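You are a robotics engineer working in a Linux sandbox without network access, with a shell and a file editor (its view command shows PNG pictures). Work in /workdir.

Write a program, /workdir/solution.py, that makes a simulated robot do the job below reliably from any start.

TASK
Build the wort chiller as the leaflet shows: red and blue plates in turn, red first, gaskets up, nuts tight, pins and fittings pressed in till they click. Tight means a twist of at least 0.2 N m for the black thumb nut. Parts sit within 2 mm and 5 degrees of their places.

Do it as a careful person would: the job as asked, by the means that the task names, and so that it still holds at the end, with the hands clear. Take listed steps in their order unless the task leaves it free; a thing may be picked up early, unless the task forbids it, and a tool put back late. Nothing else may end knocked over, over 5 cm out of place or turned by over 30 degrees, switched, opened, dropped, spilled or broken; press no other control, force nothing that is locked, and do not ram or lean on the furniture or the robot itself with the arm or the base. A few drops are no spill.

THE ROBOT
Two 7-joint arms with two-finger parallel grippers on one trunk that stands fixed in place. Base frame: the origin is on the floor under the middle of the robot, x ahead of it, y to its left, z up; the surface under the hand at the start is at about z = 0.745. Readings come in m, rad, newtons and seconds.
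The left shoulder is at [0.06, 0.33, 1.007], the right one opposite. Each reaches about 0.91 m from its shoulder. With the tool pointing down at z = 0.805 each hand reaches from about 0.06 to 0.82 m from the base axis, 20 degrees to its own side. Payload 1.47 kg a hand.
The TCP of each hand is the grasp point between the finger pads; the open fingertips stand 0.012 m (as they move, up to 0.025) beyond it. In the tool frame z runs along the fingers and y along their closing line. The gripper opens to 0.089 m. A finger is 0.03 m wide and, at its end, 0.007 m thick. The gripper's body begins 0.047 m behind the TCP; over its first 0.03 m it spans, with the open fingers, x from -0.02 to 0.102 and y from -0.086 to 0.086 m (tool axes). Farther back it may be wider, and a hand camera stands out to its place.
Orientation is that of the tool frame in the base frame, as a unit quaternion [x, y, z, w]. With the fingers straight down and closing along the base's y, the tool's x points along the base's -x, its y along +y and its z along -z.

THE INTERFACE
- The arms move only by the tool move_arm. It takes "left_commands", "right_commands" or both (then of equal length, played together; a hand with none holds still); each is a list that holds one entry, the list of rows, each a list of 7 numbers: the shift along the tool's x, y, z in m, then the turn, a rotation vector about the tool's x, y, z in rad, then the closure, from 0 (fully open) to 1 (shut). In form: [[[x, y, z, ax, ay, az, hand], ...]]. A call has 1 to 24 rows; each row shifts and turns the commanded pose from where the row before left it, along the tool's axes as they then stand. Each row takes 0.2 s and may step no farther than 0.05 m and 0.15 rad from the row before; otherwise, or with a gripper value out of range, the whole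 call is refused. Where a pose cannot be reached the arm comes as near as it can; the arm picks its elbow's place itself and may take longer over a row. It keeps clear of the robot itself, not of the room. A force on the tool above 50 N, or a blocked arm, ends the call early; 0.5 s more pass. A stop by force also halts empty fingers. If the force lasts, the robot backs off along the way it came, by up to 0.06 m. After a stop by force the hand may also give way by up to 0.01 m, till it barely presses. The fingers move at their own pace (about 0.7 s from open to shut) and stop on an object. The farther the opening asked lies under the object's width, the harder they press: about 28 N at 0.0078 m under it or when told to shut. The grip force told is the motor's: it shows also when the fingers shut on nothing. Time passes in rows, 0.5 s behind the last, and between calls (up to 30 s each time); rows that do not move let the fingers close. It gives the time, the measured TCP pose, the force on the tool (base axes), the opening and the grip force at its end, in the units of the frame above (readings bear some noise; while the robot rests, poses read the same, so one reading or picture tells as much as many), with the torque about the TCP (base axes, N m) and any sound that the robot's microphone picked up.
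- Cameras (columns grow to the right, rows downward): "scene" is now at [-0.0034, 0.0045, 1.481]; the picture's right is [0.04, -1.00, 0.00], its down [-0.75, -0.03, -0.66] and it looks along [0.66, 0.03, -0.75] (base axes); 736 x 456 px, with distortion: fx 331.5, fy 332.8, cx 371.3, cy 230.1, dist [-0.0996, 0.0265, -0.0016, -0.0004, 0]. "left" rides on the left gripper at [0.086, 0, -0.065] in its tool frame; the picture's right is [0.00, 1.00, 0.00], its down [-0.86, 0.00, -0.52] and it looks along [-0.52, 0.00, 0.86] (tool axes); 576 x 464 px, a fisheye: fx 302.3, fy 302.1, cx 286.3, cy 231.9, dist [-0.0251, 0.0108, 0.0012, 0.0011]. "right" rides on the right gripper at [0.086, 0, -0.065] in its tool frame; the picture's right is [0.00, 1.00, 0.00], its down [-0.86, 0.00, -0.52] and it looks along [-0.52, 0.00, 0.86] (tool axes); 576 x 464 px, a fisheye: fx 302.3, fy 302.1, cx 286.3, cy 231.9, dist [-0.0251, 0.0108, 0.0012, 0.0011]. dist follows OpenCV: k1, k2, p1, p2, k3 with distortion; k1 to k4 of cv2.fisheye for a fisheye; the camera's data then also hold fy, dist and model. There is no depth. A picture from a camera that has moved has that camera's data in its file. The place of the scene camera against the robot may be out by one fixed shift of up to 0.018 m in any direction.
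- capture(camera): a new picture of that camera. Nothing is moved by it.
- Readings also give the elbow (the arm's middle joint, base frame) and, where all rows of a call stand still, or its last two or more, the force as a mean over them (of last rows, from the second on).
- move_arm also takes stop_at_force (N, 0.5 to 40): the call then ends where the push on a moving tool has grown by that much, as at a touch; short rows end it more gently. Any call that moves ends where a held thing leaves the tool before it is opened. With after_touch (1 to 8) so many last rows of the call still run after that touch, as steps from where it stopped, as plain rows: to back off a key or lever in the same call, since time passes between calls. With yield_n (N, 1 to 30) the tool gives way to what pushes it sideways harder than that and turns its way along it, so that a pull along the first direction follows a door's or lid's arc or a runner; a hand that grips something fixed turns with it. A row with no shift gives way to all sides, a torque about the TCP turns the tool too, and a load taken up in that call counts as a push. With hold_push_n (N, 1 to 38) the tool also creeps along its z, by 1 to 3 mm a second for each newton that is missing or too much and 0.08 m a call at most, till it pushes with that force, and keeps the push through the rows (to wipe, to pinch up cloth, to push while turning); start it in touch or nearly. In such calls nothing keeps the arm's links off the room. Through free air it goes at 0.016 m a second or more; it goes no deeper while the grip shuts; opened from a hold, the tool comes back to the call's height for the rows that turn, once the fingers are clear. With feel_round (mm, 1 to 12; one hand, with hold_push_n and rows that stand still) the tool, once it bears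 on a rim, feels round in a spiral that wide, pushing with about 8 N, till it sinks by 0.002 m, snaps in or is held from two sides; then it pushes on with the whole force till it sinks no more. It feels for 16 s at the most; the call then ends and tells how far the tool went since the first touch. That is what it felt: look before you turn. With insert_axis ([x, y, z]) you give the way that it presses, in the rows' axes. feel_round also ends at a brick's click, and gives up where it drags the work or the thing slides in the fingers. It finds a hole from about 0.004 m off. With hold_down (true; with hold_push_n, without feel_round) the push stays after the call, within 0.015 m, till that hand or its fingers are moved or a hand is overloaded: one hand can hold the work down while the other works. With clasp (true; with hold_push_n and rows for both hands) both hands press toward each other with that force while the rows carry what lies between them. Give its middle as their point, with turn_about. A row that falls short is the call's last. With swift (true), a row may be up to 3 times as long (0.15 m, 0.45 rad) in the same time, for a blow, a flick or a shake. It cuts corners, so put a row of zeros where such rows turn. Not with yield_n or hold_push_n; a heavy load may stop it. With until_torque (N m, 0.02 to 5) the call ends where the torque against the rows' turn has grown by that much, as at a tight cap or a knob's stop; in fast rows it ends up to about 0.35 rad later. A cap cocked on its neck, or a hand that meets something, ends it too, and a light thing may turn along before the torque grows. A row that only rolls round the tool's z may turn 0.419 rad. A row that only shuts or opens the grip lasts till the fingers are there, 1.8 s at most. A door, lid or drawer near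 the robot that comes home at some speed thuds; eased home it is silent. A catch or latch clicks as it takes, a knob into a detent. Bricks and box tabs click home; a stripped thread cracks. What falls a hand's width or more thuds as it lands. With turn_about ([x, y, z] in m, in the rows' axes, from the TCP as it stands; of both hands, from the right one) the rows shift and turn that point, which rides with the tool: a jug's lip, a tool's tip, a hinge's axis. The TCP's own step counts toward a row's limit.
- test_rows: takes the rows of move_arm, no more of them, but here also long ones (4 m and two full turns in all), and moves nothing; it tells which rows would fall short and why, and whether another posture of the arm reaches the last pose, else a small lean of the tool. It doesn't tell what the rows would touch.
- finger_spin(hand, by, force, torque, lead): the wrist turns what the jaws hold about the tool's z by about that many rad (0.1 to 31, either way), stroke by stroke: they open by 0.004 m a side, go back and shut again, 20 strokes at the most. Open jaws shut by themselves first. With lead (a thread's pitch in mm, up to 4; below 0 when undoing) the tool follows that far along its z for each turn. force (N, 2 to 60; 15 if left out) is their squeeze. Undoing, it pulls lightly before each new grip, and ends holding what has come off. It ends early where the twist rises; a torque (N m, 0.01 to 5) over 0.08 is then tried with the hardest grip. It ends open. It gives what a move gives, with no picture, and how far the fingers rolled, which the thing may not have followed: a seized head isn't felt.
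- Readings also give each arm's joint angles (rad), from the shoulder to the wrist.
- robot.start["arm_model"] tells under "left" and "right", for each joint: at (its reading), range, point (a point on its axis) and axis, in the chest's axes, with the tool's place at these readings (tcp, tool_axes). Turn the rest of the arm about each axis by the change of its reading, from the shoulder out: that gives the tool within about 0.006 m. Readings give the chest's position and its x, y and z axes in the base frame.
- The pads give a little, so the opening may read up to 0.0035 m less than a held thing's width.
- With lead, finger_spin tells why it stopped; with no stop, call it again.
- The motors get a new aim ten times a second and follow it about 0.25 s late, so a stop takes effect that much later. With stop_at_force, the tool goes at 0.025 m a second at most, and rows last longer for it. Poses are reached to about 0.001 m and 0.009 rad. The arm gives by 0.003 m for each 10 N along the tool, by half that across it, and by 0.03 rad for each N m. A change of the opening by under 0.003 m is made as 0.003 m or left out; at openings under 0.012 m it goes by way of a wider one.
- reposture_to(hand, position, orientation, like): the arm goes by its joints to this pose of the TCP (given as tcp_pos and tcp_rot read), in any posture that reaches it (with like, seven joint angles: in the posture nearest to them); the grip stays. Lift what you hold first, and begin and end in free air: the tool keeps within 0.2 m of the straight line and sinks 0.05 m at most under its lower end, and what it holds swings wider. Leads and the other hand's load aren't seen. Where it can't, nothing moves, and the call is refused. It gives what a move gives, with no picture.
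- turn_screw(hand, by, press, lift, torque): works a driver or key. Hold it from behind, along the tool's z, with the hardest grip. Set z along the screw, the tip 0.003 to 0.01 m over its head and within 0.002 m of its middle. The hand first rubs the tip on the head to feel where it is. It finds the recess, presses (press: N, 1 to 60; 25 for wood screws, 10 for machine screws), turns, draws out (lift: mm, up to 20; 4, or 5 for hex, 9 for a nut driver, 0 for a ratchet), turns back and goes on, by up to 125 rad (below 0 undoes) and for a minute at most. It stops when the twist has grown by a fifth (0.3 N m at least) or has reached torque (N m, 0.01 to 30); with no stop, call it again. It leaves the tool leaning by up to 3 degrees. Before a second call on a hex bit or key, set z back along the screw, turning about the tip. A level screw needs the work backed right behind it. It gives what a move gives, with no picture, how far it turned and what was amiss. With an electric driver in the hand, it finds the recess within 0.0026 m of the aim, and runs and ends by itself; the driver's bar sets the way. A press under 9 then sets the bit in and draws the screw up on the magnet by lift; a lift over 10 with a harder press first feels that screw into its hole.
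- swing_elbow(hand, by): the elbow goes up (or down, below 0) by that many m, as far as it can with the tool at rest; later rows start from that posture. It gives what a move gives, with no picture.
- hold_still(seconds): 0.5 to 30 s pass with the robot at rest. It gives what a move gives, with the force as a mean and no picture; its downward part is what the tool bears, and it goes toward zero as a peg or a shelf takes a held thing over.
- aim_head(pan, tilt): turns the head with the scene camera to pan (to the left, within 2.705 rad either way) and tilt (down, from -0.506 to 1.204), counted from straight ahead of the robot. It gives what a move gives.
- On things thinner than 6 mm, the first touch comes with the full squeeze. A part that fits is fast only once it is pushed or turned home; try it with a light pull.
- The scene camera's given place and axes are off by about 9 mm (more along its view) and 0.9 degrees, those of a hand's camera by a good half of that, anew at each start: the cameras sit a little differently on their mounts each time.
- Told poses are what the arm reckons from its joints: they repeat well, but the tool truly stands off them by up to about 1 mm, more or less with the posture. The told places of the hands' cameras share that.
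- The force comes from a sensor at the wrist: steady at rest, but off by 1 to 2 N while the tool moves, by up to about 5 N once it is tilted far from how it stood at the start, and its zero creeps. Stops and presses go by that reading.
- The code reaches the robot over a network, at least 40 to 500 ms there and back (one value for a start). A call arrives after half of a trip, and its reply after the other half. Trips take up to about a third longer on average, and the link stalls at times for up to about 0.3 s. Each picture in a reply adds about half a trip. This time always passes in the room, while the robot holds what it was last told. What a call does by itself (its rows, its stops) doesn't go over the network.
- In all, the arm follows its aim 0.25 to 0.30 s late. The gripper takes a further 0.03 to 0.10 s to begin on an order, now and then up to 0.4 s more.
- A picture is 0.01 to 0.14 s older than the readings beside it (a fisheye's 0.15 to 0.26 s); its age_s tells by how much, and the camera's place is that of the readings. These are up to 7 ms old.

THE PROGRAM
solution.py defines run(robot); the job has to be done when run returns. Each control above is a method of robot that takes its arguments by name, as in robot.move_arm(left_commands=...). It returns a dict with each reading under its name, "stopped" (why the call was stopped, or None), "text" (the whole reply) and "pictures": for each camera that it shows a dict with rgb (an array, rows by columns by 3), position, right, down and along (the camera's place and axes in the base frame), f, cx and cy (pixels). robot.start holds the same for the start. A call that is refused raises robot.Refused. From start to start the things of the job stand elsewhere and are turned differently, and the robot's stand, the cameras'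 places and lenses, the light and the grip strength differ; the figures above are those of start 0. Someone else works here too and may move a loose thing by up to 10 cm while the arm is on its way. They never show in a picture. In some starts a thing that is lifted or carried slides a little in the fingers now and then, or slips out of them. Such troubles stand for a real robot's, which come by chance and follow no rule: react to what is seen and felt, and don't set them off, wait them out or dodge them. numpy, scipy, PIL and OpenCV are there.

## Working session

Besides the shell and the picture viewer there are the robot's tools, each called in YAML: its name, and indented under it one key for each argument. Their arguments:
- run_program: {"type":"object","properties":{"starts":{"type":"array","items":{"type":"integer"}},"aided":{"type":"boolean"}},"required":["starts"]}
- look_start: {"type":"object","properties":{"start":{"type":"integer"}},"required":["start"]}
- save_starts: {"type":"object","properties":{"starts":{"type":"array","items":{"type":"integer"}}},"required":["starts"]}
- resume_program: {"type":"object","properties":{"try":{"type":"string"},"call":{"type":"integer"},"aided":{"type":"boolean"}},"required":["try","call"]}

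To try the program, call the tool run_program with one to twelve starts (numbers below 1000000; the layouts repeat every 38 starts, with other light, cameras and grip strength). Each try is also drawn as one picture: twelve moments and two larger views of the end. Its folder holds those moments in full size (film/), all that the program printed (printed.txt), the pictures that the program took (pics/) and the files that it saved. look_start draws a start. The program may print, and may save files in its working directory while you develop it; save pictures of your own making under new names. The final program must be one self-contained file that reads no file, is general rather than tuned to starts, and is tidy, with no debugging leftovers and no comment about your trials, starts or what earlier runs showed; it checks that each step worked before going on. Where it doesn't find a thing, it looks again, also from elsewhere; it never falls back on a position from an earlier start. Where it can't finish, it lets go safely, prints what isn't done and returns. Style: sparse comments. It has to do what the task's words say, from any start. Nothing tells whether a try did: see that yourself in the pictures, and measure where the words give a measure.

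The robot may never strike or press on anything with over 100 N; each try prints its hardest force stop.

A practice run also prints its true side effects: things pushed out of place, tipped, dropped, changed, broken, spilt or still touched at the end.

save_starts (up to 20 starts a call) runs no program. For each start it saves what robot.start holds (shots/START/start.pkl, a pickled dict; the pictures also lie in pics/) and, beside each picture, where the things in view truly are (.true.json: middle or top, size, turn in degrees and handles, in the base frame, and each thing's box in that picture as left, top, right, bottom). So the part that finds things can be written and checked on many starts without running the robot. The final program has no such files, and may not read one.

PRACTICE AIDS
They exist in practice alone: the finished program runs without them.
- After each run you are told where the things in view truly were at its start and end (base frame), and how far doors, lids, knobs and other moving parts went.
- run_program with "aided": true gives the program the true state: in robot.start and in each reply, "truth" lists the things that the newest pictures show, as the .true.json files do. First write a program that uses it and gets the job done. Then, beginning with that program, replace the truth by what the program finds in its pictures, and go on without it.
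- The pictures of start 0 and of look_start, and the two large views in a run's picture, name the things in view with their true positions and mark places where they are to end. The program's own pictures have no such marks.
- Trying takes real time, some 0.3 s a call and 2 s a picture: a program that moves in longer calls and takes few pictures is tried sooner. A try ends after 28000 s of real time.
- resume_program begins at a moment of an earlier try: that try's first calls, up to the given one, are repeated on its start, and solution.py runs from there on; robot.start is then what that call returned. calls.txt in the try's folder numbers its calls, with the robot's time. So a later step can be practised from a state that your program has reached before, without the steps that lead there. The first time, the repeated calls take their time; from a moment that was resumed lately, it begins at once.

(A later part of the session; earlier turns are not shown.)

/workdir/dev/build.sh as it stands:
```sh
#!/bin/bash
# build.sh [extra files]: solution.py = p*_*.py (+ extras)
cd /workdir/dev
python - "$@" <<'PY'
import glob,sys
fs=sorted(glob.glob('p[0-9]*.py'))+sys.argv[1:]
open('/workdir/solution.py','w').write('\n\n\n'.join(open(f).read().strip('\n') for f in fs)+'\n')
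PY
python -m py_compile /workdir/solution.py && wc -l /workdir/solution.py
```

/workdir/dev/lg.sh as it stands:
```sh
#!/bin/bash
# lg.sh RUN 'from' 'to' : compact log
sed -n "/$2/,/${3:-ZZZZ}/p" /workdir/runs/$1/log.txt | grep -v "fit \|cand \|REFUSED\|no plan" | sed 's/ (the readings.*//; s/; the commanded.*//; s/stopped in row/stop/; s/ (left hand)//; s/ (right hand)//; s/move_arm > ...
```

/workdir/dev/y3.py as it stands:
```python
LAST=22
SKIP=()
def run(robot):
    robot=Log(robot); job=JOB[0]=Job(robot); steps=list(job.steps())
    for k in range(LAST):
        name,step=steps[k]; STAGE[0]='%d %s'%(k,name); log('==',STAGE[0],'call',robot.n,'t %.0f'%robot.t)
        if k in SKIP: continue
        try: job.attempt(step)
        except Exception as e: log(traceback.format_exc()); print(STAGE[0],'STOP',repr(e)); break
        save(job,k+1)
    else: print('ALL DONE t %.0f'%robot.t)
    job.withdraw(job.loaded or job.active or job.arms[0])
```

```bash
cd /workdir/dev; sleep 120; cat /tmp/t12b.txt | tail -14; echo; cat /tmp/t12.txt | tail -28; cat t37.py
```

```text
24  3/9s
25 TR2 2/11s
26  1/7s
27 plL8/2*x0z-2 TR2 2/10s
28  1/7s
29  2/7s
30 TR4 1/10s
31  2/9s
32  2/9s
33 TL9 2/11s
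34 TR2 TL4 2/12s
35  1/6s
36 TR9 3/14s
37 plL30/2x0z-6 1/7s

10 TL6 3/13s
11 plR30/2x44z-6 1/7s
12  2/8s
13  1/6s
14 TR2 2/11s
15 TR4 2/11s
16  2/8s
17  2/9s
18 TR9 2/14s
19  1/6s
20  3/9s
21 plL8/2*x0z-2 coR22/0 1/7s
22  1/5s
23  2/9s
24  2/8s
25 TR2 2/9s
26  1/7s
27 plL8/2*x0z-2 TR2 2/10s
28  1/7s
29  2/8s
30 TR4 2/12s
31  3/9s
32  2/8s
33 TL9 1/9s
34 TR2 TL4 1/10s
35  1/6s
36 TR9 3/14s
37 plL30/2x0z-6 1/7s
# offline replay of the survey on stored views
from fake import *
from multiprocessing import Pool
import os
def survey_views(run):
    out=[]
    with open(run+'/shots.pkl','rb') as f:
        while len(out)<12:
            try: d=pickle.load(f)
            except EOFError: break
            if out and d.get('name','')!=out[0].get('name',''): break
            d['rgb']=cv2.imdecode(d['png'],1); out.append(d)
    return out
def prep(run):
    n=int(run.split('start')[1]); J=Job(Fake(n%38)); S=survey_views(run); cache='/tmp/cal_%s.pkl'%os.path.basename(run)
    V=[view_of(d,NOMINAL_MOUNT) for d in S]; first,V=V[:2],V[2:]
    if os.path.exists(cache):
        desk,T=pickle.load(open(cache,'rb')); J.desk=Part('table',Pose(*desk))
        for v,(a,b) in zip(V,T): v.tool,v.mount=Pose(*a),Pose(*b)
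        return J,V
    J.find_table(first); ok=[]
    for arm in J.arms:
        own=[v for v in V if v.side==arm.side]
        if len(own)>2: ok.append(J.calibrate(arm,own))
    for v in first: v.mount=next(a.mount for a in J.arms if a.side==v.side)
    J.find_table(V+[v for v in first if any(w.side==v.side for w in V)])
    if not all(ok): print(run,'CAL FAIL')
    pickle.dump(((J.table.p,J.table.R),[((v.tool.p,v.tool.R),(v.mount.p,v.mount.R)) for v in V]),open(cache,'wb'))
    return J,V
def work(run):
    J,V=prep(run); Q={}; old=globals()['refit']
    J.search=lambda *a: None; J.hunt=lambda *a: []
    def spy(views,part,others):
        q=old(views,part,others)
        if len(others) or part.kind not in SOCKETS: Q.setdefault(part.kind,[]).append(q)
        return q
    globals()['refit']=spy; J.sweep(V); globals()['refit']=old
    return '%s lack %s | '%(os.path.basename(run),J.lacking())+' '.join('%s %s'%(k[0]+k.split()[-1][:2],','.join('%.0f'%(100*q) for q in v)) for k,v in Q.items())
RUNS=sorted(r for k in ('017','018','019','020','021','022','023','024') for r in glob.glob('/workdir/runs/%s_*'%k))
if __name__=='__main__':
    cv2.setNumThreads(1)
    for l in Pool(2).imap(work,RUNS): print(l,flush=True)
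```

```bash
cd /workdir/dev; ./build.sh y0.py y2.py y3.py; (timeout 500 python dry.py 5 2>&1 | tail -3) & (timeout 560 python t37.py 2>&1 | cut -c1-60 | tail -50); wait
```

```text
2021 /workdir/solution.py
ALL DONE t 0
moves 394 short [] 26s
017_start112 lack [] | 
017_start76 lack [] | 
017_start79 lack [] | 
017_start85 lack [] | 
018_start114 lack [] | 
018_start123 lack [] | 
018_start132 lack [] | 
018_start143 lack [] | 
019_start155 lack [] | 
019_start163 lack [] | 
019_start170 lack [] | 
019_start177 lack [] | 
020_start190 lack [] | 
020_start197 lack [] | 
020_start204 lack [] | 
020_start211 lack [] | 
020_start218 lack [] | 
020_start225 lack [] | 
020_start232 lack ['blue fitting'] | 
020_start239 lack [] | 
021_start12 lack [] | 
021_start13 lack [] | 
021_start16 lack [] | 
021_start19 lack [] | 
022_start22 lack ['blue fitting'] | 
022_start23 lack [] | 
022_start24 lack [] | 
022_start26 lack [] | 
023_start27 lack [] | 
023_start30 lack [] | 
023_start32 lack [] | 
023_start34 lack [] | 
024_start37 lack [] | 
024_start50 lack [] | 
024_start51 lack [] | 
024_start87 lack [] | 
```

run_program:
  starts: [391,401,384,398]

```text
start 391: the program ran to its end; ended at 1562 s after 903 calls; force stops 1, the hardest at 50 N; side effects: none; picture: runs/026_start391/film.png
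truly, at the start (base frame, m): chiller base middle [0.487, -0.484, 0.789], turned -98.0 degrees; red chiller plate middle [0.674, -0.395, 0.762], turned -45.0 degrees; blue chiller plate middle [0.336, -0.569, 0.762], turned -50.0 degrees; red chiller plate middle [0.795, -0.275, 0.762], turned -45.0 degrees; blue chiller plate middle [0.735, -0.335, 0.762], turned -45.0 degrees; red chiller plate middle [0.206, -0.679, 0.762], turned -50.0 degrees; blue chiller plate middle [0.141, -0.733, 0.762], turned -50.0 degrees; red chiller plate middle [0.271, -0.624, 0.762], turned -50.0 degrees; blue chiller plate middle [0.856, -0.216, 0.762], turned -45.0 degrees; chiller cover plate middle [0.366, -0.749, 0.762], turned -138.0 degrees; brass guide pin middle [0.639, -0.257, 0.779], turned -143.0 degrees; brass guide pin middle [0.595, -0.291, 0.779], turned -143.0 degrees; black thumb nut middle [0.62, -0.153, 0.753], turned -151.0 degrees; black thumb nut middle [0.666, -0.208, 0.753], turned -126.0 degrees; black thumb nut middle [0.551, -0.229, 0.753], turned -141.0 degrees; black thumb nut middle [0.507, -0.262, 0.753], turned -103.0 degrees
truly, at the end (base frame, m): chiller base middle [0.485, -0.484, 0.789], turned -99.0 degrees; red chiller plate middle [0.486, -0.485, 0.789], turned -99.0 degrees; blue chiller plate middle [0.485, -0.484, 0.775], turned -99.0 degrees; red chiller plate middle [0.485, -0.485, 0.798], turned 81.0 degrees; blue chiller plate middle [0.485, -0.484, 0.793], turned -99.0 degrees; red chiller plate middle [0.485, -0.484, 0.771], turned -99.0 degrees; blue chiller plate middle [0.486, -0.485, 0.802], turned -99.0 degrees; chiller cover plate middle [0.485, -0.485, 0.821], turned -99.0 degrees; brass guide pin middle [0.475, -0.549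, 0.785], turned -144.0 degrees; brass guide pin middle [0.495, -0.42, 0.785], turned -144.0 degrees; black thumb nut middle [0.531, -0.407, 0.82], turned 55.0 degrees; black thumb nut middle [0.506, -0.572, 0.821], turned -134.0 degrees; black thumb nut middle [0.464, -0.397, 0.82], turned 74.0 degrees; black thumb nut middle [0.439, -0.561, 0.82], turned -147.0 degrees; red chiller connector middle [0.492, -0.528, 0.829], turned 48.0 degrees; blue chiller connector middle [0.504, -0.445, 0.829], turned -157.0 degrees
6 plate 4 | the blue plate slipped out of the hand
8 plate 6 | the blue plate has slid in the hand
ALL DONE t 1554

start 401: the program ran to its end; ended at 1551 s after 882 calls; force stops 1, the hardest at 50 N; side effects: none; picture: runs/026_start401/film.png
truly, at the start (base frame, m): chiller base middle [0.613, 0.0, 0.789], turned -88.0 degrees; red chiller plate middle [0.77, 0.221, 0.762], turned 0.0 degrees; blue chiller plate middle [0.623, -0.174, 0.762], turned 1.0 degrees; red chiller plate middle [0.771, 0.391, 0.762], turned 0.0 degrees; blue chiller plate middle [0.771, 0.306, 0.762], turned 0.0 degrees; red chiller plate middle [0.625, -0.344, 0.762], turned 1.0 degrees; blue chiller plate middle [0.626, -0.428, 0.762], turned 1.0 degrees; red chiller plate middle [0.624, -0.259, 0.762], turned 1.0 degrees; blue chiller plate middle [0.772, 0.476, 0.762], turned 0.0 degrees; chiller cover plate middle [0.81, -0.134, 0.762], turned -94.0 degrees; brass guide pin middle [0.651, 0.287, 0.779], turned -90.0 degrees; brass guide pin middle [0.652, 0.232, 0.779], turned -90.0 degrees; black thumb nut middle [0.567, 0.348, 0.753], turned -80.0 degrees; black thumb nut middle [0.572, 0.275, 0.753], turned -64.0 degrees; black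 thumb nut middle [0.562, 0.22, 0.753], turned -89.0 degrees; black thumb nut middle [0.556, 0.172, 0.753], turned -62.0 degrees
truly, at the end (base frame, m): chiller base middle [0.613, 0.0, 0.789], turned -88.0 degrees; red chiller plate middle [0.612, 0.0, 0.771], turned -88.0 degrees; blue chiller plate middle [0.612, -0.001, 0.776], turned 92.0 degrees; chiller cover plate middle [0.612, 0.0, 0.821], turned -88.0 degrees; brass guide pin middle [0.615, -0.065, 0.785], turned -89.0 degrees; black thumb nut middle [0.576, 0.081, 0.82], turned 137.0 degrees; black thumb nut middle [0.581, -0.084, 0.821], turned -30.0 degrees; black thumb nut middle [0.649, -0.082, 0.821], turned -67.0 degrees; black thumb nut middle [0.644, 0.084, 0.82], turned 151.0 degrees; red chiller connector middle [0.597, 0.041, 0.83], turned -125.0 degrees; blue chiller connector middle [0.624, 0.042, 0.829], turned -85.0 degrees; blue chiller connector middle [0.6, -0.043, 0.83], turned -74.0 degrees; red chiller connector middle [0.627, -0.042, 0.83], turned -58.0 degrees; wort thermometer middle [0.612, 0.0, 0.833], turned -88.0 degrees; plate rest middle [0.625, -0.301, 0.752], turned -89.0 degrees; pin holder middle [0.652, 0.232, 0.757], turned -90.0 degrees
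5 plate 3 | the red plate slipped out of the hand
10 plate 8 | the blue plate slipped out of the hand
ALL DONE t 1545

start 384: the program ran to its end; ended at 1594 s after 886 calls; force stops 0; side effects: none; picture: runs/026_start384/film.png
truly, at the start (base frame, m): chiller base middle [0.659, -0.006, 0.789], turned -85.0 degrees; red chiller plate middle [0.761, 0.216, 0.762], turned -4.0 degrees; blue chiller plate middle [0.62, -0.177, 0.762], turned -2.0 degrees; red chiller plate middle [0.772, 0.386, 0.762], turned -4.0 degrees; blue chiller plate middle [0.767, 0.301, 0.762], turned -4.0 degrees; red chiller plate middle [0.614, -0.346, 0.762], turned -2.0 degrees; blue chiller plate middle [0.612, -0.431, 0.762], turned -2.0 degrees; red chiller plate middle [0.617, -0.261, 0.762], turned -2.0 degrees; blue chiller plate middle [0.778, 0.47, 0.762], turned -4.0 degrees; chiller cover plate middle [0.786, -0.245, 0.762], turned -93.0 degrees; brass guide pin middle [0.63, 0.301, 0.779], turned -95.0 degrees; brass guide pin middle [0.626, 0.246, 0.779], turned -95.0 degrees; black thumb nut middle [0.546, 0.339, 0.753], turned -103.0 degrees; black thumb nut middle [0.547, 0.274, 0.753], turned -99.0 degrees; black thumb nut middle [0.555, 0.214, 0.753], turned -83.0 degrees; black thumb nut middle [0.547, 0.109, 0.753], turned -95.0 degrees
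truly, at the end (base frame, m): chiller base middle [0.659, -0.006, 0.789], turned -85.0 degrees; red chiller plate middle [0.659, -0.006, 0.771], turned -85.0 degrees; blue chiller plate middle [0.659, -0.006, 0.775], turned -85.0 degrees; chiller cover plate middle [0.658, -0.007, 0.821], turned -86.0 degrees; brass guide pin middle [0.654, 0.059, 0.785], turned -101.0 degrees; brass guide pin middle [0.664, -0.071, 0.785], turned -100.0 degrees; black thumb nut middle [0.686, 0.079, 0.82], turned 91.0 degrees; black thumb nut middle [0.631, -0.092, 0.82], turned -140.0 degrees; black thumb nut middle [0.699, -0.086, 0.821], turned -79.0 degrees; black thumb nut middle [0.618, 0.074, 0.82], turned 91.0 degrees; red chiller connector middle [0.675, -0.047, 0.829], turned -140.0 degrees; blue chiller connector middle [0.668, 0.036, 0.829], turned -92.0 degrees; blue chiller connector middle [0.648, -0.049, 0.83], turned -129.0 degrees; red chiller connector middle [0.641, 0.034, 0.829], turned -117.0 degrees; wort thermometer middle [0.658, -0.006, 0.833], turned -100.0 degrees; plate rest middle [0.616, -0.304, 0.752], turned -92.0 degrees
10 plate 8 | the blue plate slipped out of the hand
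ALL DONE t 1587

start 398: the program ran to its end; ended at 1486 s after 845 calls; force stops 1, the hardest at 50 N; side effects: none; picture: runs/026_start398/film.png
truly, at the start (base frame, m): chiller base middle [0.663, 0.0, 0.789], turned -53.0 degrees; red chiller plate middle [0.768, 0.195, 0.762], turned 0.0 degrees; blue chiller plate middle [0.617, -0.195, 0.762], turned 0.0 degrees; red chiller plate middle [0.768, 0.365, 0.762], turned 0.0 degrees; blue chiller plate middle [0.768, 0.28, 0.762], turned 0.0 degrees; red chiller plate middle [0.617, -0.365, 0.762], turned 0.0 degrees; blue chiller plate middle [0.616, -0.45, 0.762], turned 0.0 degrees; red chiller plate middle [0.617, -0.28, 0.762], turned 0.0 degrees; blue chiller plate middle [0.768, 0.45, 0.762], turned 0.0 degrees; chiller cover plate middle [0.793, -0.277, 0.762], turned -93.0 degrees; brass guide pin middle [0.643, 0.269, 0.779], turned -97.0 degrees; brass guide pin middle [0.636, 0.215, 0.779], turned -97.0 degrees; black thumb nut middle [0.57, 0.346, 0.753], turned -84.0 degrees; black thumb nut middle [0.546, 0.303, 0.753], turned -90.0 degrees; black thumb nut middle [0.565, 0.214, 0.753], turned -97.0 degrees; black thumb nut middle [0.572, 0.168, 0.753], turned -83.0 degrees
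truly, at the end (base frame, m): chiller base middle [0.662, 0.0, 0.789], turned -53.0 degrees; red chiller plate middle [0.662, 0.0, 0.78], turned -54.0 degrees; red chiller plate middle [0.663, -0.001, 0.771], turned -53.0 degrees; blue chiller plate middle [0.662, 0.0, 0.775], turned -54.0 degrees; blue chiller plate middle [0.663, -0.001, 0.784], turned -54.0 degrees; chiller cover plate middle [0.662, 0.0, 0.821], turned -54.0 degrees; brass guide pin middle [0.623, 0.052, 0.785], turned -98.0 degrees; black thumb nut middle [0.685, -0.087, 0.821], turned -89.0 degrees; black thumb nut middle [0.585, 0.046, 0.82], turned 121.0 degrees; black thumb nut middle [0.64, 0.087, 0.82], turned 158.0 degrees; black thumb nut middle [0.739, -0.047, 0.821], turned -56.0 degrees; red chiller connector middle [0.626, 0.026, 0.829], turned -67.0 degrees; blue chiller connector middle [0.676, -0.042, 0.83], turned -56.0 degrees; blue chiller connector middle [0.648, 0.042, 0.829], turned -72.0 degrees; red chiller connector middle [0.698, -0.026, 0.83], turned -90.0 degrees; wort thermometer middle [0.662, 0.0, 0.833], turned -99.0 degrees
ALL DONE t 1478
```

```bash
cd /workdir/dev; cp /workdir/solution.py /tmp/sol026.py; ls /workdir/runs | tail -8; for s in 391 401 384 398; do echo "=== $s"; grep -n "TROUBLE\|tightened\|LOST\|search\|sweep_again\|enter\|shift\|drag\|set down" /workdir/runs/026_start$s/log.txt | cut -c1-170; done
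```

```text
025_start37
025_start50
025_start51
025_start87
026_start384
026_start391
026_start398
026_start401
=== 391
98:   TROUBLE Lost('the blue plate slipped out of the hand') at [ 0.4647 -0.5411  0.8791] call 195
99:   search [ 0.465 -0.541  0.864] ['blue plate'] shot 37 call 198
103:   enter blue plate [ 0.529  -0.5077  0.7817] yaw -136 tilt 46 stray
111:   search [ 0.53  -0.509  0.783] ['blue plate'] shot 42 call 219
116:   enter blue plate [ 0.5287 -0.5079  0.7816] yaw -136 tilt 46 stray
177:   TROUBLE Trouble('the blue plate has slid in the hand') at [ 0.4822 -0.5196  0.8363] call 319
178:   set down at [ 0.7339 -0.3352  0.76  ]
179:   search [ 0.734 -0.335  0.76 ] ['blue plate'] shot 61 call 326
184:   enter blue plate [ 0.7341 -0.3355  0.7592] yaw -46 tilt 0 stray
324:   tightened (1, 1) True t 913
337:   tightened (-1, -1) True t 988
353:   tightened (1, -1) True t 1075
369:   tightened (-1, 1) True t 1165
376:   tightened (1, 1) False t 1186
386:   tightened (-1, -1) True t 1216
393:   tightened (1, -1) False t 1236
400:   tightened (-1, 1) False t 1257
407:   tightened (1, 1) False t 1278
=== 401
77:   TROUBLE Lost('the red plate slipped out of the hand') at [0.7657 0.2209 0.8786] call 168
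78:   search [0.769 0.221 0.862] ['red plate'] shot 32 call 171
83:   enter red plate [0.7721 0.2188 0.759 ] yaw 180 tilt 0 stray
188:   TROUBLE Lost('the blue plate slipped out of the hand') at [0.7672 0.473  0.8807] call 330
189:   search [0.77  0.475 0.863] ['blue plate'] shot 62 call 333
194:   enter blue plate [0.7761 0.4789 0.759 ] yaw 6 tilt 0 stray
200:   search [0.776 0.479 0.761] ['blue plate'] shot 67 call 355
205:   enter blue plate [0.7759 0.4793 0.7589] yaw 6 tilt 0 stray
307:   tightened (1, 1) True t 890
323:   tightened (-1, -1) True t 977
339:   tightened (1, -1) True t 1070
355:   tightened (-1, 1) True t 1155
362:   tightened (1, 1) False t 1180
369:   tightened (-1, -1) False t 1206
376:   tightened (1, -1) False t 1230
=== 384
177:   TROUBLE Lost('the blue plate slipped out of the hand') at [0.7747 0.4688 0.8829] call 305
178:   search [0.778 0.471 0.865] ['blue plate'] shot 57 call 308
183:   enter blue plate [0.7784 0.4733 0.7607] yaw -177 tilt 0 stray
207:   LOST cover [ 0.7863 -0.2457  0.7447] [66]
208:   search [ 0.786 -0.246  0.749] ['cover'] shot 67 call 357
212:   enter cover [ 0.7684 -0.319   0.745 ] yaw -93 tilt 0 stray
295:   tightened (1, 1) True t 880
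308:   tightened (-1, -1) True t 959
324:   tightened (1, -1) True t 1051
340:   tightened (-1, 1) True t 1138
347:   tightened (1, 1) False t 1164
357:   tightened (-1, -1) True t 1198
364:   tightened (1, -1) False t 1222
371:   tightened (-1, 1) False t 1248
378:   tightened (1, 1) False t 1272
=== 398
274:   tightened (1, 1) True t 761
289:   tightened (-1, -1) True t 845
305:   tightened (1, -1) True t 938
321:   tightened (-1, 1) True t 1025
328:   tightened (1, 1) False t 1050
338:   tightened (-1, -1) True t 1086
345:   tightened (1, -1) False t 1112
352:   tightened (-1, 1) False t 1138
359:   tightened (1, 1) False t 1162
```

View /workdir/runs/026_start391/film.png

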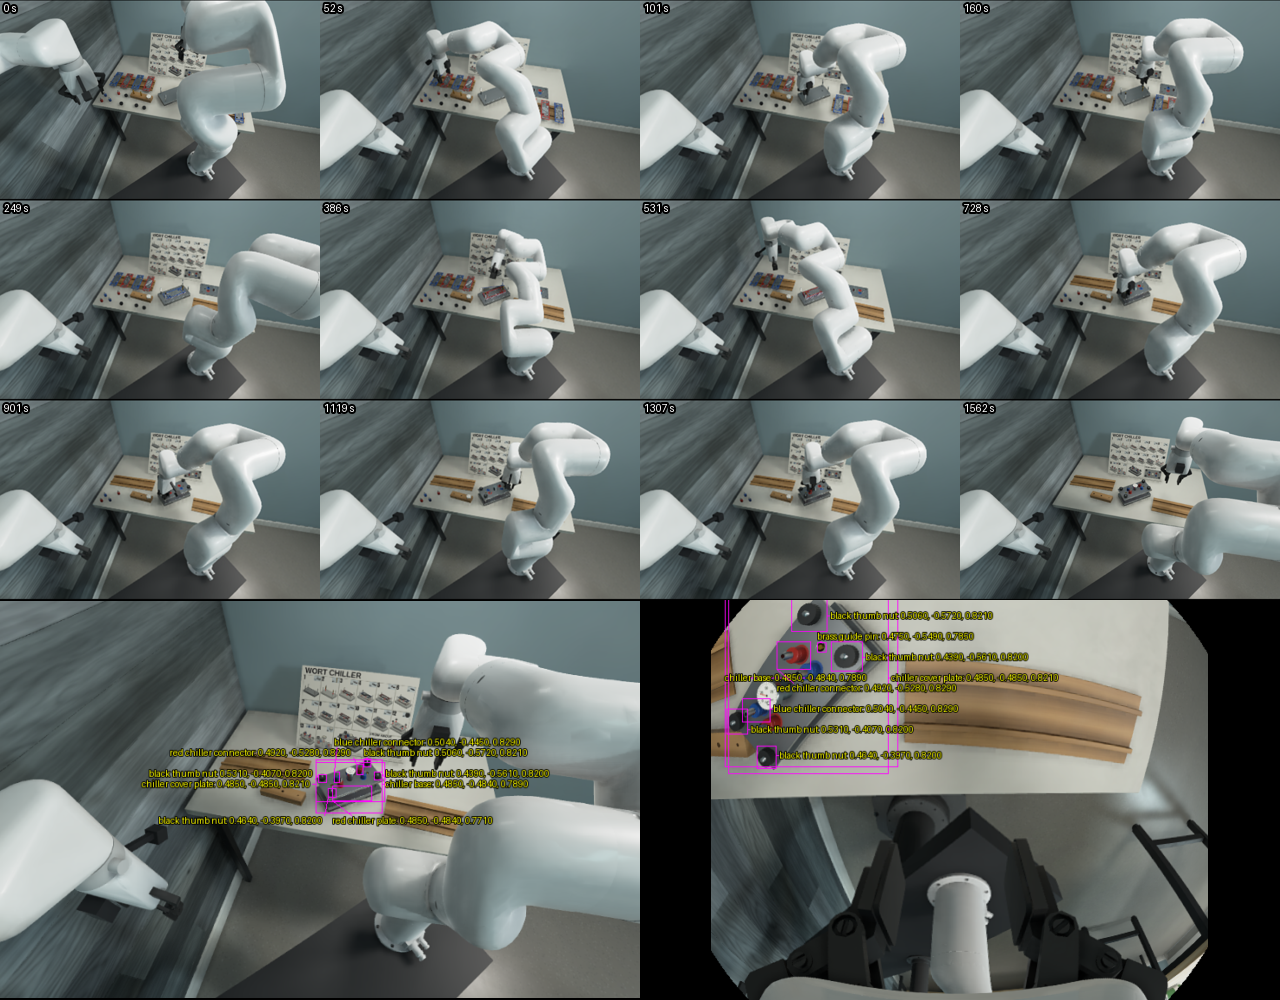

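```bash
cd /workdir/dev; cat t44.py; for s in 391 401 384 398; do awk '{s+=$4} END {print FILENAME, s/60, "min in calls"}' /workdir/runs/026_start$s/times.txt; ls -l --time-style=full-iso /workdir/runs/026_start$s/log.txt; done; for s in 391 401 384 398; do timeout 200 python t44.py 026_start$s 2>&1 | tail -3; done
```

```text
from dv import *
run=sys.argv[1]; S=shots(run)
class U(pickle.Unpickler):
    def persistent_load(s,i):
        a=pickle.loads(i[1])
        if i[0]=='pose': return Pose(*a)
        p=Part(a[0],Pose(*a[1:3])); p.level,p.stray=a[3:]; return p
d=U(open(glob.glob(f'/workdir/runs/*{run}*/state_22.pkl')[0],'rb')).load(); B=d['built']; base=B[0]
V=[view_of(s) for s in S[-2:]]
for p in B:
    if p.kind in ROUND and p.kind!='pin':
        out=[]
        for v in V:
            q=Part(p.kind,p.pose); g=fit([v],[q],[b for b in B if b is not p],(0.3,0.3,3,0.5,0.5,0)); out.append('%.2f z%.1f'%(g,(q.pose.p[2]-base.pose.p[2])*1e3))
        print(p.kind,p.pose.p,out)
cv2.imwrite('/workdir/pics/m.png',np.hstack([cv2.resize(s['rgb'][:330,100:-100],None,fx=2,fy=2,interpolation=cv2.INTER_CUBIC) for s in S[-2:]])[...,::-1])
/workdir/runs/026_start391/times.txt 58.0867 min in calls
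-rw-r--r-- 1 agent agent 35879 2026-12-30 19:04:15.311627066 +0000 /workdir/runs/026_start391/log.txt
/workdir/runs/026_start401/times.txt 62.895 min in calls
-rw-r--r-- 1 agent agent 33459 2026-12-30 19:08:49.510959420 +0000 /workdir/runs/026_start401/log.txt
/workdir/runs/026_start384/times.txt 69.415 min in calls
-rw-r--r-- 1 agent agent 33427 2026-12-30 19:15:10.219922694 +0000 /workdir/runs/026_start384/log.txt
/workdir/runs/026_start398/times.txt 54.4067 min in calls
-rw-r--r-- 1 agent agent 32093 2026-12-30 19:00:05.959616549 +0000 /workdir/runs/026_start398/log.txt
blue fitting [ 0.504 -0.445  0.812] ['0.44 z68.6', '0.96 z67.0']
blue fitting [ 0.464 -0.524  0.812] ['0.95 z68.4', '0.96 z68.0']
thermometer [ 0.484 -0.485  0.84 ] ['0.09 z98.8', '0.81 z94.6']
blue fitting [0.624 0.043 0.811] ['0.76 z66.9', '0.92 z67.1']
blue fitting [ 0.6   -0.042  0.811] ['0.68 z69.9', '0.71 z69.9']
thermometer [0.612 0.    0.839] ['0.16 z94.3', '0.77 z101.8']
blue fitting [0.669 0.037 0.812] ['0.38 z67.4', '0.86 z66.9']
blue fitting [ 0.649 -0.049  0.812] ['0.79 z66.8', '0.76 z66.5']
thermometer [ 0.659 -0.006  0.84 ] ['0.15 z97.5', '0.77 z100.5']
blue fitting [0.648 0.041 0.812] ['0.88 z66.9', '0.82 z66.4']
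blue fitting [ 0.676 -0.042  0.812] ['0.27 z68.5', '0.79 z67.9']
thermometer [ 0.662 -0.     0.84 ] ['0.15 z97.2', '0.65 z99.7']
```

```bash
cd /workdir/dev; ./lg.sh 026_start391 '== 17' | head -120
```

```text
== 17 a red fitting call 713 t 1278
 pick right red fitting [ 0.7145 -0.1733 0.745 ] lean 0 cant 0 p[ 0. 0. 32.] seat
 take True gap 17.6 F[ 0.1 0.1 -0.6]
 load: slide [-0.5 -0.1 -0.3] tilt 0.8
 #731 stop 1: FORCE
 lower 5: left 6.6 F[ 2.3 -0.5 -5.1] gap 17.6
 press: 107.2(0,-0,-5.5) 107.3(-3,1,2.3) 106.2(-1,1,3.9) 105.4(-2,0,9.3) 104.7(-3,0,13.8) 103.9(-1,0,17.3) 103.9(1,2,-4.0)
 release: off [ 0.8 -0.4 4.2] F[ 1.4 2.1 -4. ]
 #747 stop 1: FORCE
 lower 4: left [ 0.4771 -0.4411 0.8739] F[-0.3 -0.2 0.1] gap 0.0
 #752 heard: snap
 press: 128.9(-0,-0,-0.3) 128.7(-1,-0,6.3) 128.7(-1,1,10.9) 128.6(-0,-0,15.1) 124.5(-1,-1,15.3)* 124.6(1,-1,1.6)*
== 18 a red fitting call 754 t 1340
 pick right red fitting [ 0.7189 -0.0512 0.7449] lean 8 cant 0 p[-3. -2. 34.] seat
 take True gap 18.0 F[-0.3 0. -0.4]
 load: slide [-0.3 -0.2 -0.1] tilt 0.4
 #772 stop 1: FORCE
 lower 5: left 7.6 F[ 1.1 -0.6 -4.3] gap 18.0
 press: 109.1(0,0,-4.2) 109.1(-2,1,2.9) 107.4(-3,1,6.3) 106.9(-1,1,9.3) 106.2(-1,1,14.0) 105.7(-2,1,17.9) 105.8(1,-1,-1.1)
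 release: off [ 0.1 -0.1 4.5] F[ 1. -1.1 -1.1]
 #788 stop 1: FORCE
 lower 4: left [ 0.4922 -0.5278 0.8746] F[-0.2 -0.6 0.5] gap 0.0
 #794 heard: snap | stop 3: the force on the tool passed its limit at 50 N
 press: 129.6(-0,-0,0.3) 129.4(-2,0,6.4) 129.4(-2,0,10.6) 129.3(-1,0,14.2) 128.7(-2,0,19.3) 124.8(-1,-0,1.1)* 124.8(-0,-0,0.1)*
== 19 a blue fitting call 796 t 1399
 pick right blue fitting [ 0.6923 -0.1005 0.745 ] lean 0 cant 0 p[ 0. 0. 32.] seat
 take True gap 18.0 F[-0.1 0.2 0.2]
 load: slide [-0.4 -0.3 -0.3] tilt 0.7
 #814 stop 1: FORCE
 lower 5: left 6.6 F[ 1. -0.5 -3.2] gap 18.0
 press: 106.3(0,-0,-5.3) 106.3(-2,0,1.6) 105.6(-4,1,8.0) 105.2(-2,0,11.2) 104.3(-2,0,14.5) 103.8(-1,0,18.7) 103.8(3,-2,-3.4)
 release: off [ 0.5 -0.1 4.1] F[ 2.7 -1.6 -3.4]
 #831 stop 1: FORCE
 lower 4: left [ 0.5034 -0.445 0.8739] F[-0.4 -0.3 0.4] gap 0.0
 #837 heard: snap
 press: 128.9(-1,-0,0.0) 129.0(-2,-0,4.6) 129.0(-1,0,10.4) 128.9(-1,-1,13.8) 128.7(-1,0,19.7) 124.7(-2,0,18.9)* 124.8(1,-1,1.3)*
== 20 a blue fitting call 839 t 1459
 pick right blue fitting [ 0.7523 -0.0891 0.745 ] lean 8 cant 0 p[-3. -2. 34.] seat
 take True gap 18.0 F[ 0.5 -0.2 -0.3]
 load: slide [-0.5 -0.3 -0.1] tilt 0.7
 #857 stop 1: FORCE
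 lower 5: left 12.3 F[-0.2 0.1 -1.4] gap 18.0
 #858 the right tool went since the first touch: [0.0016, 0.0003, -0.0026] | stop 1: it sank and bears again, or is held from two sides
 #862 heard: snap
 press: 105.3(1,-1,-1.4) 105.3(-2,1,4.9) 105.1(-3,0,10.3) 101.3(2,-0,8.1)* 101.2(0,-2,13.4)* 100.8(1,-1,16.7)* 100.8(1,-1,0.7)*
 release: off [ 1.8 -1. 0.6] F[ 0.9 -1.3 0.7]
== 21 the thermometer call 869 t 1510
 pick right thermometer [ 0.5504 -0.3248 0.7726] lean 0 cant 0 p[ 0. 0. 24.] seat
 take True gap 32.0 F[-0.4 -0.6 -1. ]
 load: slide [ 0.1 -0. 0.4] tilt 0.2
 #886 stop 1: FORCE
 lower 5: left 9.6 F[ 2. -0.7 -5.2] gap 32.0
 #894 heard: snap
 press: 128.4(0,0,-5.1) 128.4(-3,1,1.8) 125.7(-4,1,3.3) 123.6(-1,1,4.8) 123.1(-1,0,8.2) 122.2(-2,0,11.7) 118.5(-1,-1,11.7) 116.1(2,-0,12.3)* 116.1(2,-
 release: off [ 0.3 0.1 -2. ] F[ 2.1 -1.5 -4.4]
```

```bash
cd /workdir/runs; for r in 01[3-9]_* 024_* 025_* 026_*; do n=$(grep -c "^== " $r/log.txt 2>/dev/null); echo "$r steps=$n: $(grep -h 'TROUBLE\|LOST' $r/log.txt 2>/dev/null | sed 's/ at \[.*//; s/   TROUBLE //; s/ \[.*//' | tr '\n' ';' | cut -c1-220)"; done; cd ../dev; cat y7.py; cat y6.py
```

```text
013_start0 steps=: 
013_start1 steps=: 
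013_start10 steps=: 
013_start11 steps=: 
013_start2 steps=: 
013_start3 steps=: 
013_start4 steps=: 
013_start5 steps=: 
013_start6 steps=: 
013_start7 steps=: 
013_start8 steps=: 
013_start9 steps=: 
014_start41 steps=: 
014_start49 steps=: 
014_start53 steps=: 
014_start55 steps=: 
014_start56 steps=: 
014_start58 steps=: 
014_start69 steps=: 
014_start71 steps=: 
015_start76 steps=: 
015_start87 steps=: 
015_start94 steps=: 
015_start97 steps=: 
016_start76 steps=4: 
016_start87 steps=12:    LOST cover;
016_start94 steps=5: 
016_start97 steps=12: 
017_start112 steps=9: Trouble('the blue plate does not lie flat');    def rec(s,t): log('   TROUBLE',repr(t),'at',s.active.pose.p); print(STAGE[0],repr(t)); return _rec(s,t);
017_start76 steps=5: Trouble('the blue plate does not go over the pins');Slipped('the blue plate slipped out of the hand');    def rec(s,t): log('   TROUBLE',repr(t),'at',s.active.pose.p); print(STAGE[0],repr(t)); return _rec(s,t);
017_start79 steps=9: Trouble('the base is not where it was');Trouble('the base is not where it was');Trouble('the base is not where it was');Trouble('the base is not where it was');
017_start85 steps=6: Slipped('the red plate slipped out of the hand');    def rec(s,t): log('   TROUBLE',repr(t),'at',s.active.pose.p); print(STAGE[0],repr(t)); return _rec(s,t);
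018_start114 steps=18: Trouble('a nut does not get tight');    def rec(s,t): log('   TROUBLE',repr(t),'at',s.active.pose.p); print(STAGE[0],repr(t)); return _rec(s,t);
018_start123 steps=19: Trouble('a nut does not get tight');    def rec(s,t): log('   TROUBLE',repr(t),'at',s.active.pose.p); print(STAGE[0],repr(t)); return _rec(s,t);
018_start132 steps=3: Slipped('the pin slipped out of the hand');    def rec(s,t): log('   TROUBLE',repr(t),'at',s.active.pose.p); print(STAGE[0],repr(t)); return _rec(s,t);
018_start143 steps=18: Trouble('a nut does not get tight');    def rec(s,t): log('   TROUBLE',repr(t),'at',s.active.pose.p); print(STAGE[0],repr(t)); return _rec(s,t);
019_start155 steps=22: Loose('the red plate has slid in the hand');Loose('the blue plate has slid in the hand');Slipped('the red plate slipped out of the hand');
019_start163 steps=18: Loose('the blue plate has slid in the hand');Loose('the red fitting has slid in the hand');Loose('the red fitting has slid in the hand');Loose('the red fitting has slid in the hand');Loose('the red fitting has slid in th
019_start170 steps=10: Loose('the red plate has slid in the hand');Slipped('the red plate slipped out of the hand');    def rec(s,t): log('   TROUBLE',repr(t),'at',s.active.pose.p); print(STAGE[0],repr(t)); return _rec(s,t);
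019_start177 steps=18: Loose('the blue plate has slid in the hand');Slipped('the red plate slipped out of the hand');Slipped('the red fitting slipped out of the hand');   LOST blue fitting;    def rec(s,t): log('   TROUBLE',repr(t),'at',s.acti
024_start37 steps=22: Lost('the red plate slipped out of the hand');
024_start50 steps=22: 
024_start51 steps=22: Lost('the blue plate slipped out of the hand');
024_start87 steps=12: Trouble('the base is not where it was');Trouble('the base is not where it was');Trouble('the base is not where it was');Trouble('the base is not where it was');Trouble('the base is not where it was');Trouble('the base is
025_start37 steps=3: 
025_start50 steps=3: 
025_start51 steps=3: 
025_start87 steps=3: 
026_start384 steps=22: Lost('the blue plate slipped out of the hand');   LOST cover;
026_start391 steps=22: Lost('the blue plate slipped out of the hand');Trouble('the blue plate has slid in the hand');
026_start398 steps=22: 
026_start401 steps=22: Lost('the red plate slipped out of the hand');Lost('the blue plate slipped out of the hand');
# rescue practice: own drops of small parts with nothing built
def run(robot):
    robot=Log(robot); job=JOB[0]=Job(robot); steps=list(job.steps())
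    rng=np.random.default_rng(int(abs(robot.start['left_tcp_pos'][0])*1e4+abs(robot.start['right_tcp_pos'][1])*1e4+robot.start['pictures']['scene']['rgb'].sum()%1000))
    STAGE[0]='0 finding the parts'; job.attempt(steps[0][1]); save(job,1); N=[100]
    def drop(kind,seat,lean):
        N[0]+=1; STAGE[0]='drop %d %s'%(N[0],kind); log('==',STAGE[0],'call',robot.n,'t %.0f'%robot.t); state=[0]
        def step():
            arm,_=job.fetch(kind,seat)
            if state[0]==0:
                goal=job.viewpoint(arm,seat,0.04); a=arm.aim
                for _ in range(50):
                    f=rng.uniform(0.1,0.75); p=a.p+f*(goal.p-a.p); g=job.aloft(arm,Pose((*p[:2],0.8),pointing(arm.bearing(p),lean) if lean else a.R))
                    if job.roomy(arm,g): break
                job.travel(arm,g)
                if lean:
                    for d in (0.08,0.06,0.04,0.02,0):
                        if job.clearance(g.raised(-d)(job.bulk(arm)))>0.008 and arm.posture(g.raised(-d)) is not None: break
                    arm.move(g.raised(-d))
                state[0]=1; log('   DROP at',arm.load.middle,'lean',lean,'call',robot.n)
                arm.send([[0]*6+[1-(arm.width+0.006)/FULL_GAP]]); arm.grip(0)
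                raise Hopeless('did not drop')
            job.travel(arm,job.viewpoint(arm,seat,0.06)); job.sight(arm); part=arm.load
            log('   RESCUED',kind,'call',robot.n,'tilt %.0f'%np.degrees(part.pose.tilt)); print(STAGE[0],'rescued')
            job.search(job.set_down(arm))
        try: job.attempt(step)
        except Exception as e:
            log(traceback.format_exc()); print(STAGE[0],'STOP',repr(e))
            for a in job.arms:
                if a.load: job.withdraw(a)
            STOCK[kind]=len(job.known(kind))
        for p in job.loose: p.stray=p.stray and p.tilted
        for p in [p for p in job.loose if p.stray]: job.forget(p); job.fixed.append(Part('junk',p.pose,p.shape)); STOCK[p.kind]-=1
        save(job,N[0])
    F,Nt=flat(PORT_X,PORT_Y,.068),flat(STUD_X,STUD_Y,.073)
    for a in PLAN(F,Nt): drop(*a)
PLAN=lambda F,Nt: [('red fitting',F,1.0),('nut',Nt,1.2),('blue fitting',F,1.0),('thermometer',flat(0,0,.096),0),('nut',Nt,0.8),('pin',flat(PIN_X,0,.012),1.0)]
# own drops in the real sequence: the fingers are opened for a moment
INJECT={}
_getattr=Log.__getattr__
def _ga(s,name):
    f=_getattr(s,name)
    def g(**k):
        job=JOB[0]; arm=job and job.loaded; step=int(STAGE[0].split()[0]) if STAGE[0][:1].isdigit() else -1
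        if not hasattr(Log,'rng'): Log.rng=np.random.default_rng(int(s.start['pictures']['scene']['rgb'].sum()%100000))
        how=INJECT.get(step)
        if arm and how is not None and arm.seat and (name=='reposture_to' and how<=1 or name=='move_arm' and how>1 and k.get('stop_at_force')):
            del INJECT[step]
            if name=='reposture_to':
                end=Pose(k['position'],Rotation.from_quat(k['orientation']).as_matrix()); q=arm.q+how*(np.array(k['like'])-arm.q); t=arm.kin.forward(q)[0]
                if how>0.02: f(hand=arm.side,position=t.p.tolist(),orientation=Rotation.from_matrix(t.R).as_quat().tolist(),like=q.tolist())
            m=_getattr(s,'move_arm'); m(**{arm.side+'_commands':[[[0]*6+[1-(arm.width+0.005)/FULL_GAP]]]}); log('   DROP',arm.load.kind,'f %.2f'%how,'call',s.n)
            return m(**{arm.side+'_commands':[[[0]*6+[1]]]})
        return f(**k)
    return g
Log.__getattr__=_ga
_run=run
def run(robot):
    rng=np.random.default_rng(int(robot.start['pictures']['scene']['rgb'].sum()%100000))
    for k in WHERE(rng): INJECT[int(k)]=float(rng.choice([0,rng.uniform(.1,.9),rng.uniform(.1,.9),rng.uniform(.5,.9),1,2]))
    log('inject',INJECT); _run(robot)
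WHERE=lambda rng: [rng.choice([1,2]),*rng.choice(range(3,11),4,replace=False),11]
```

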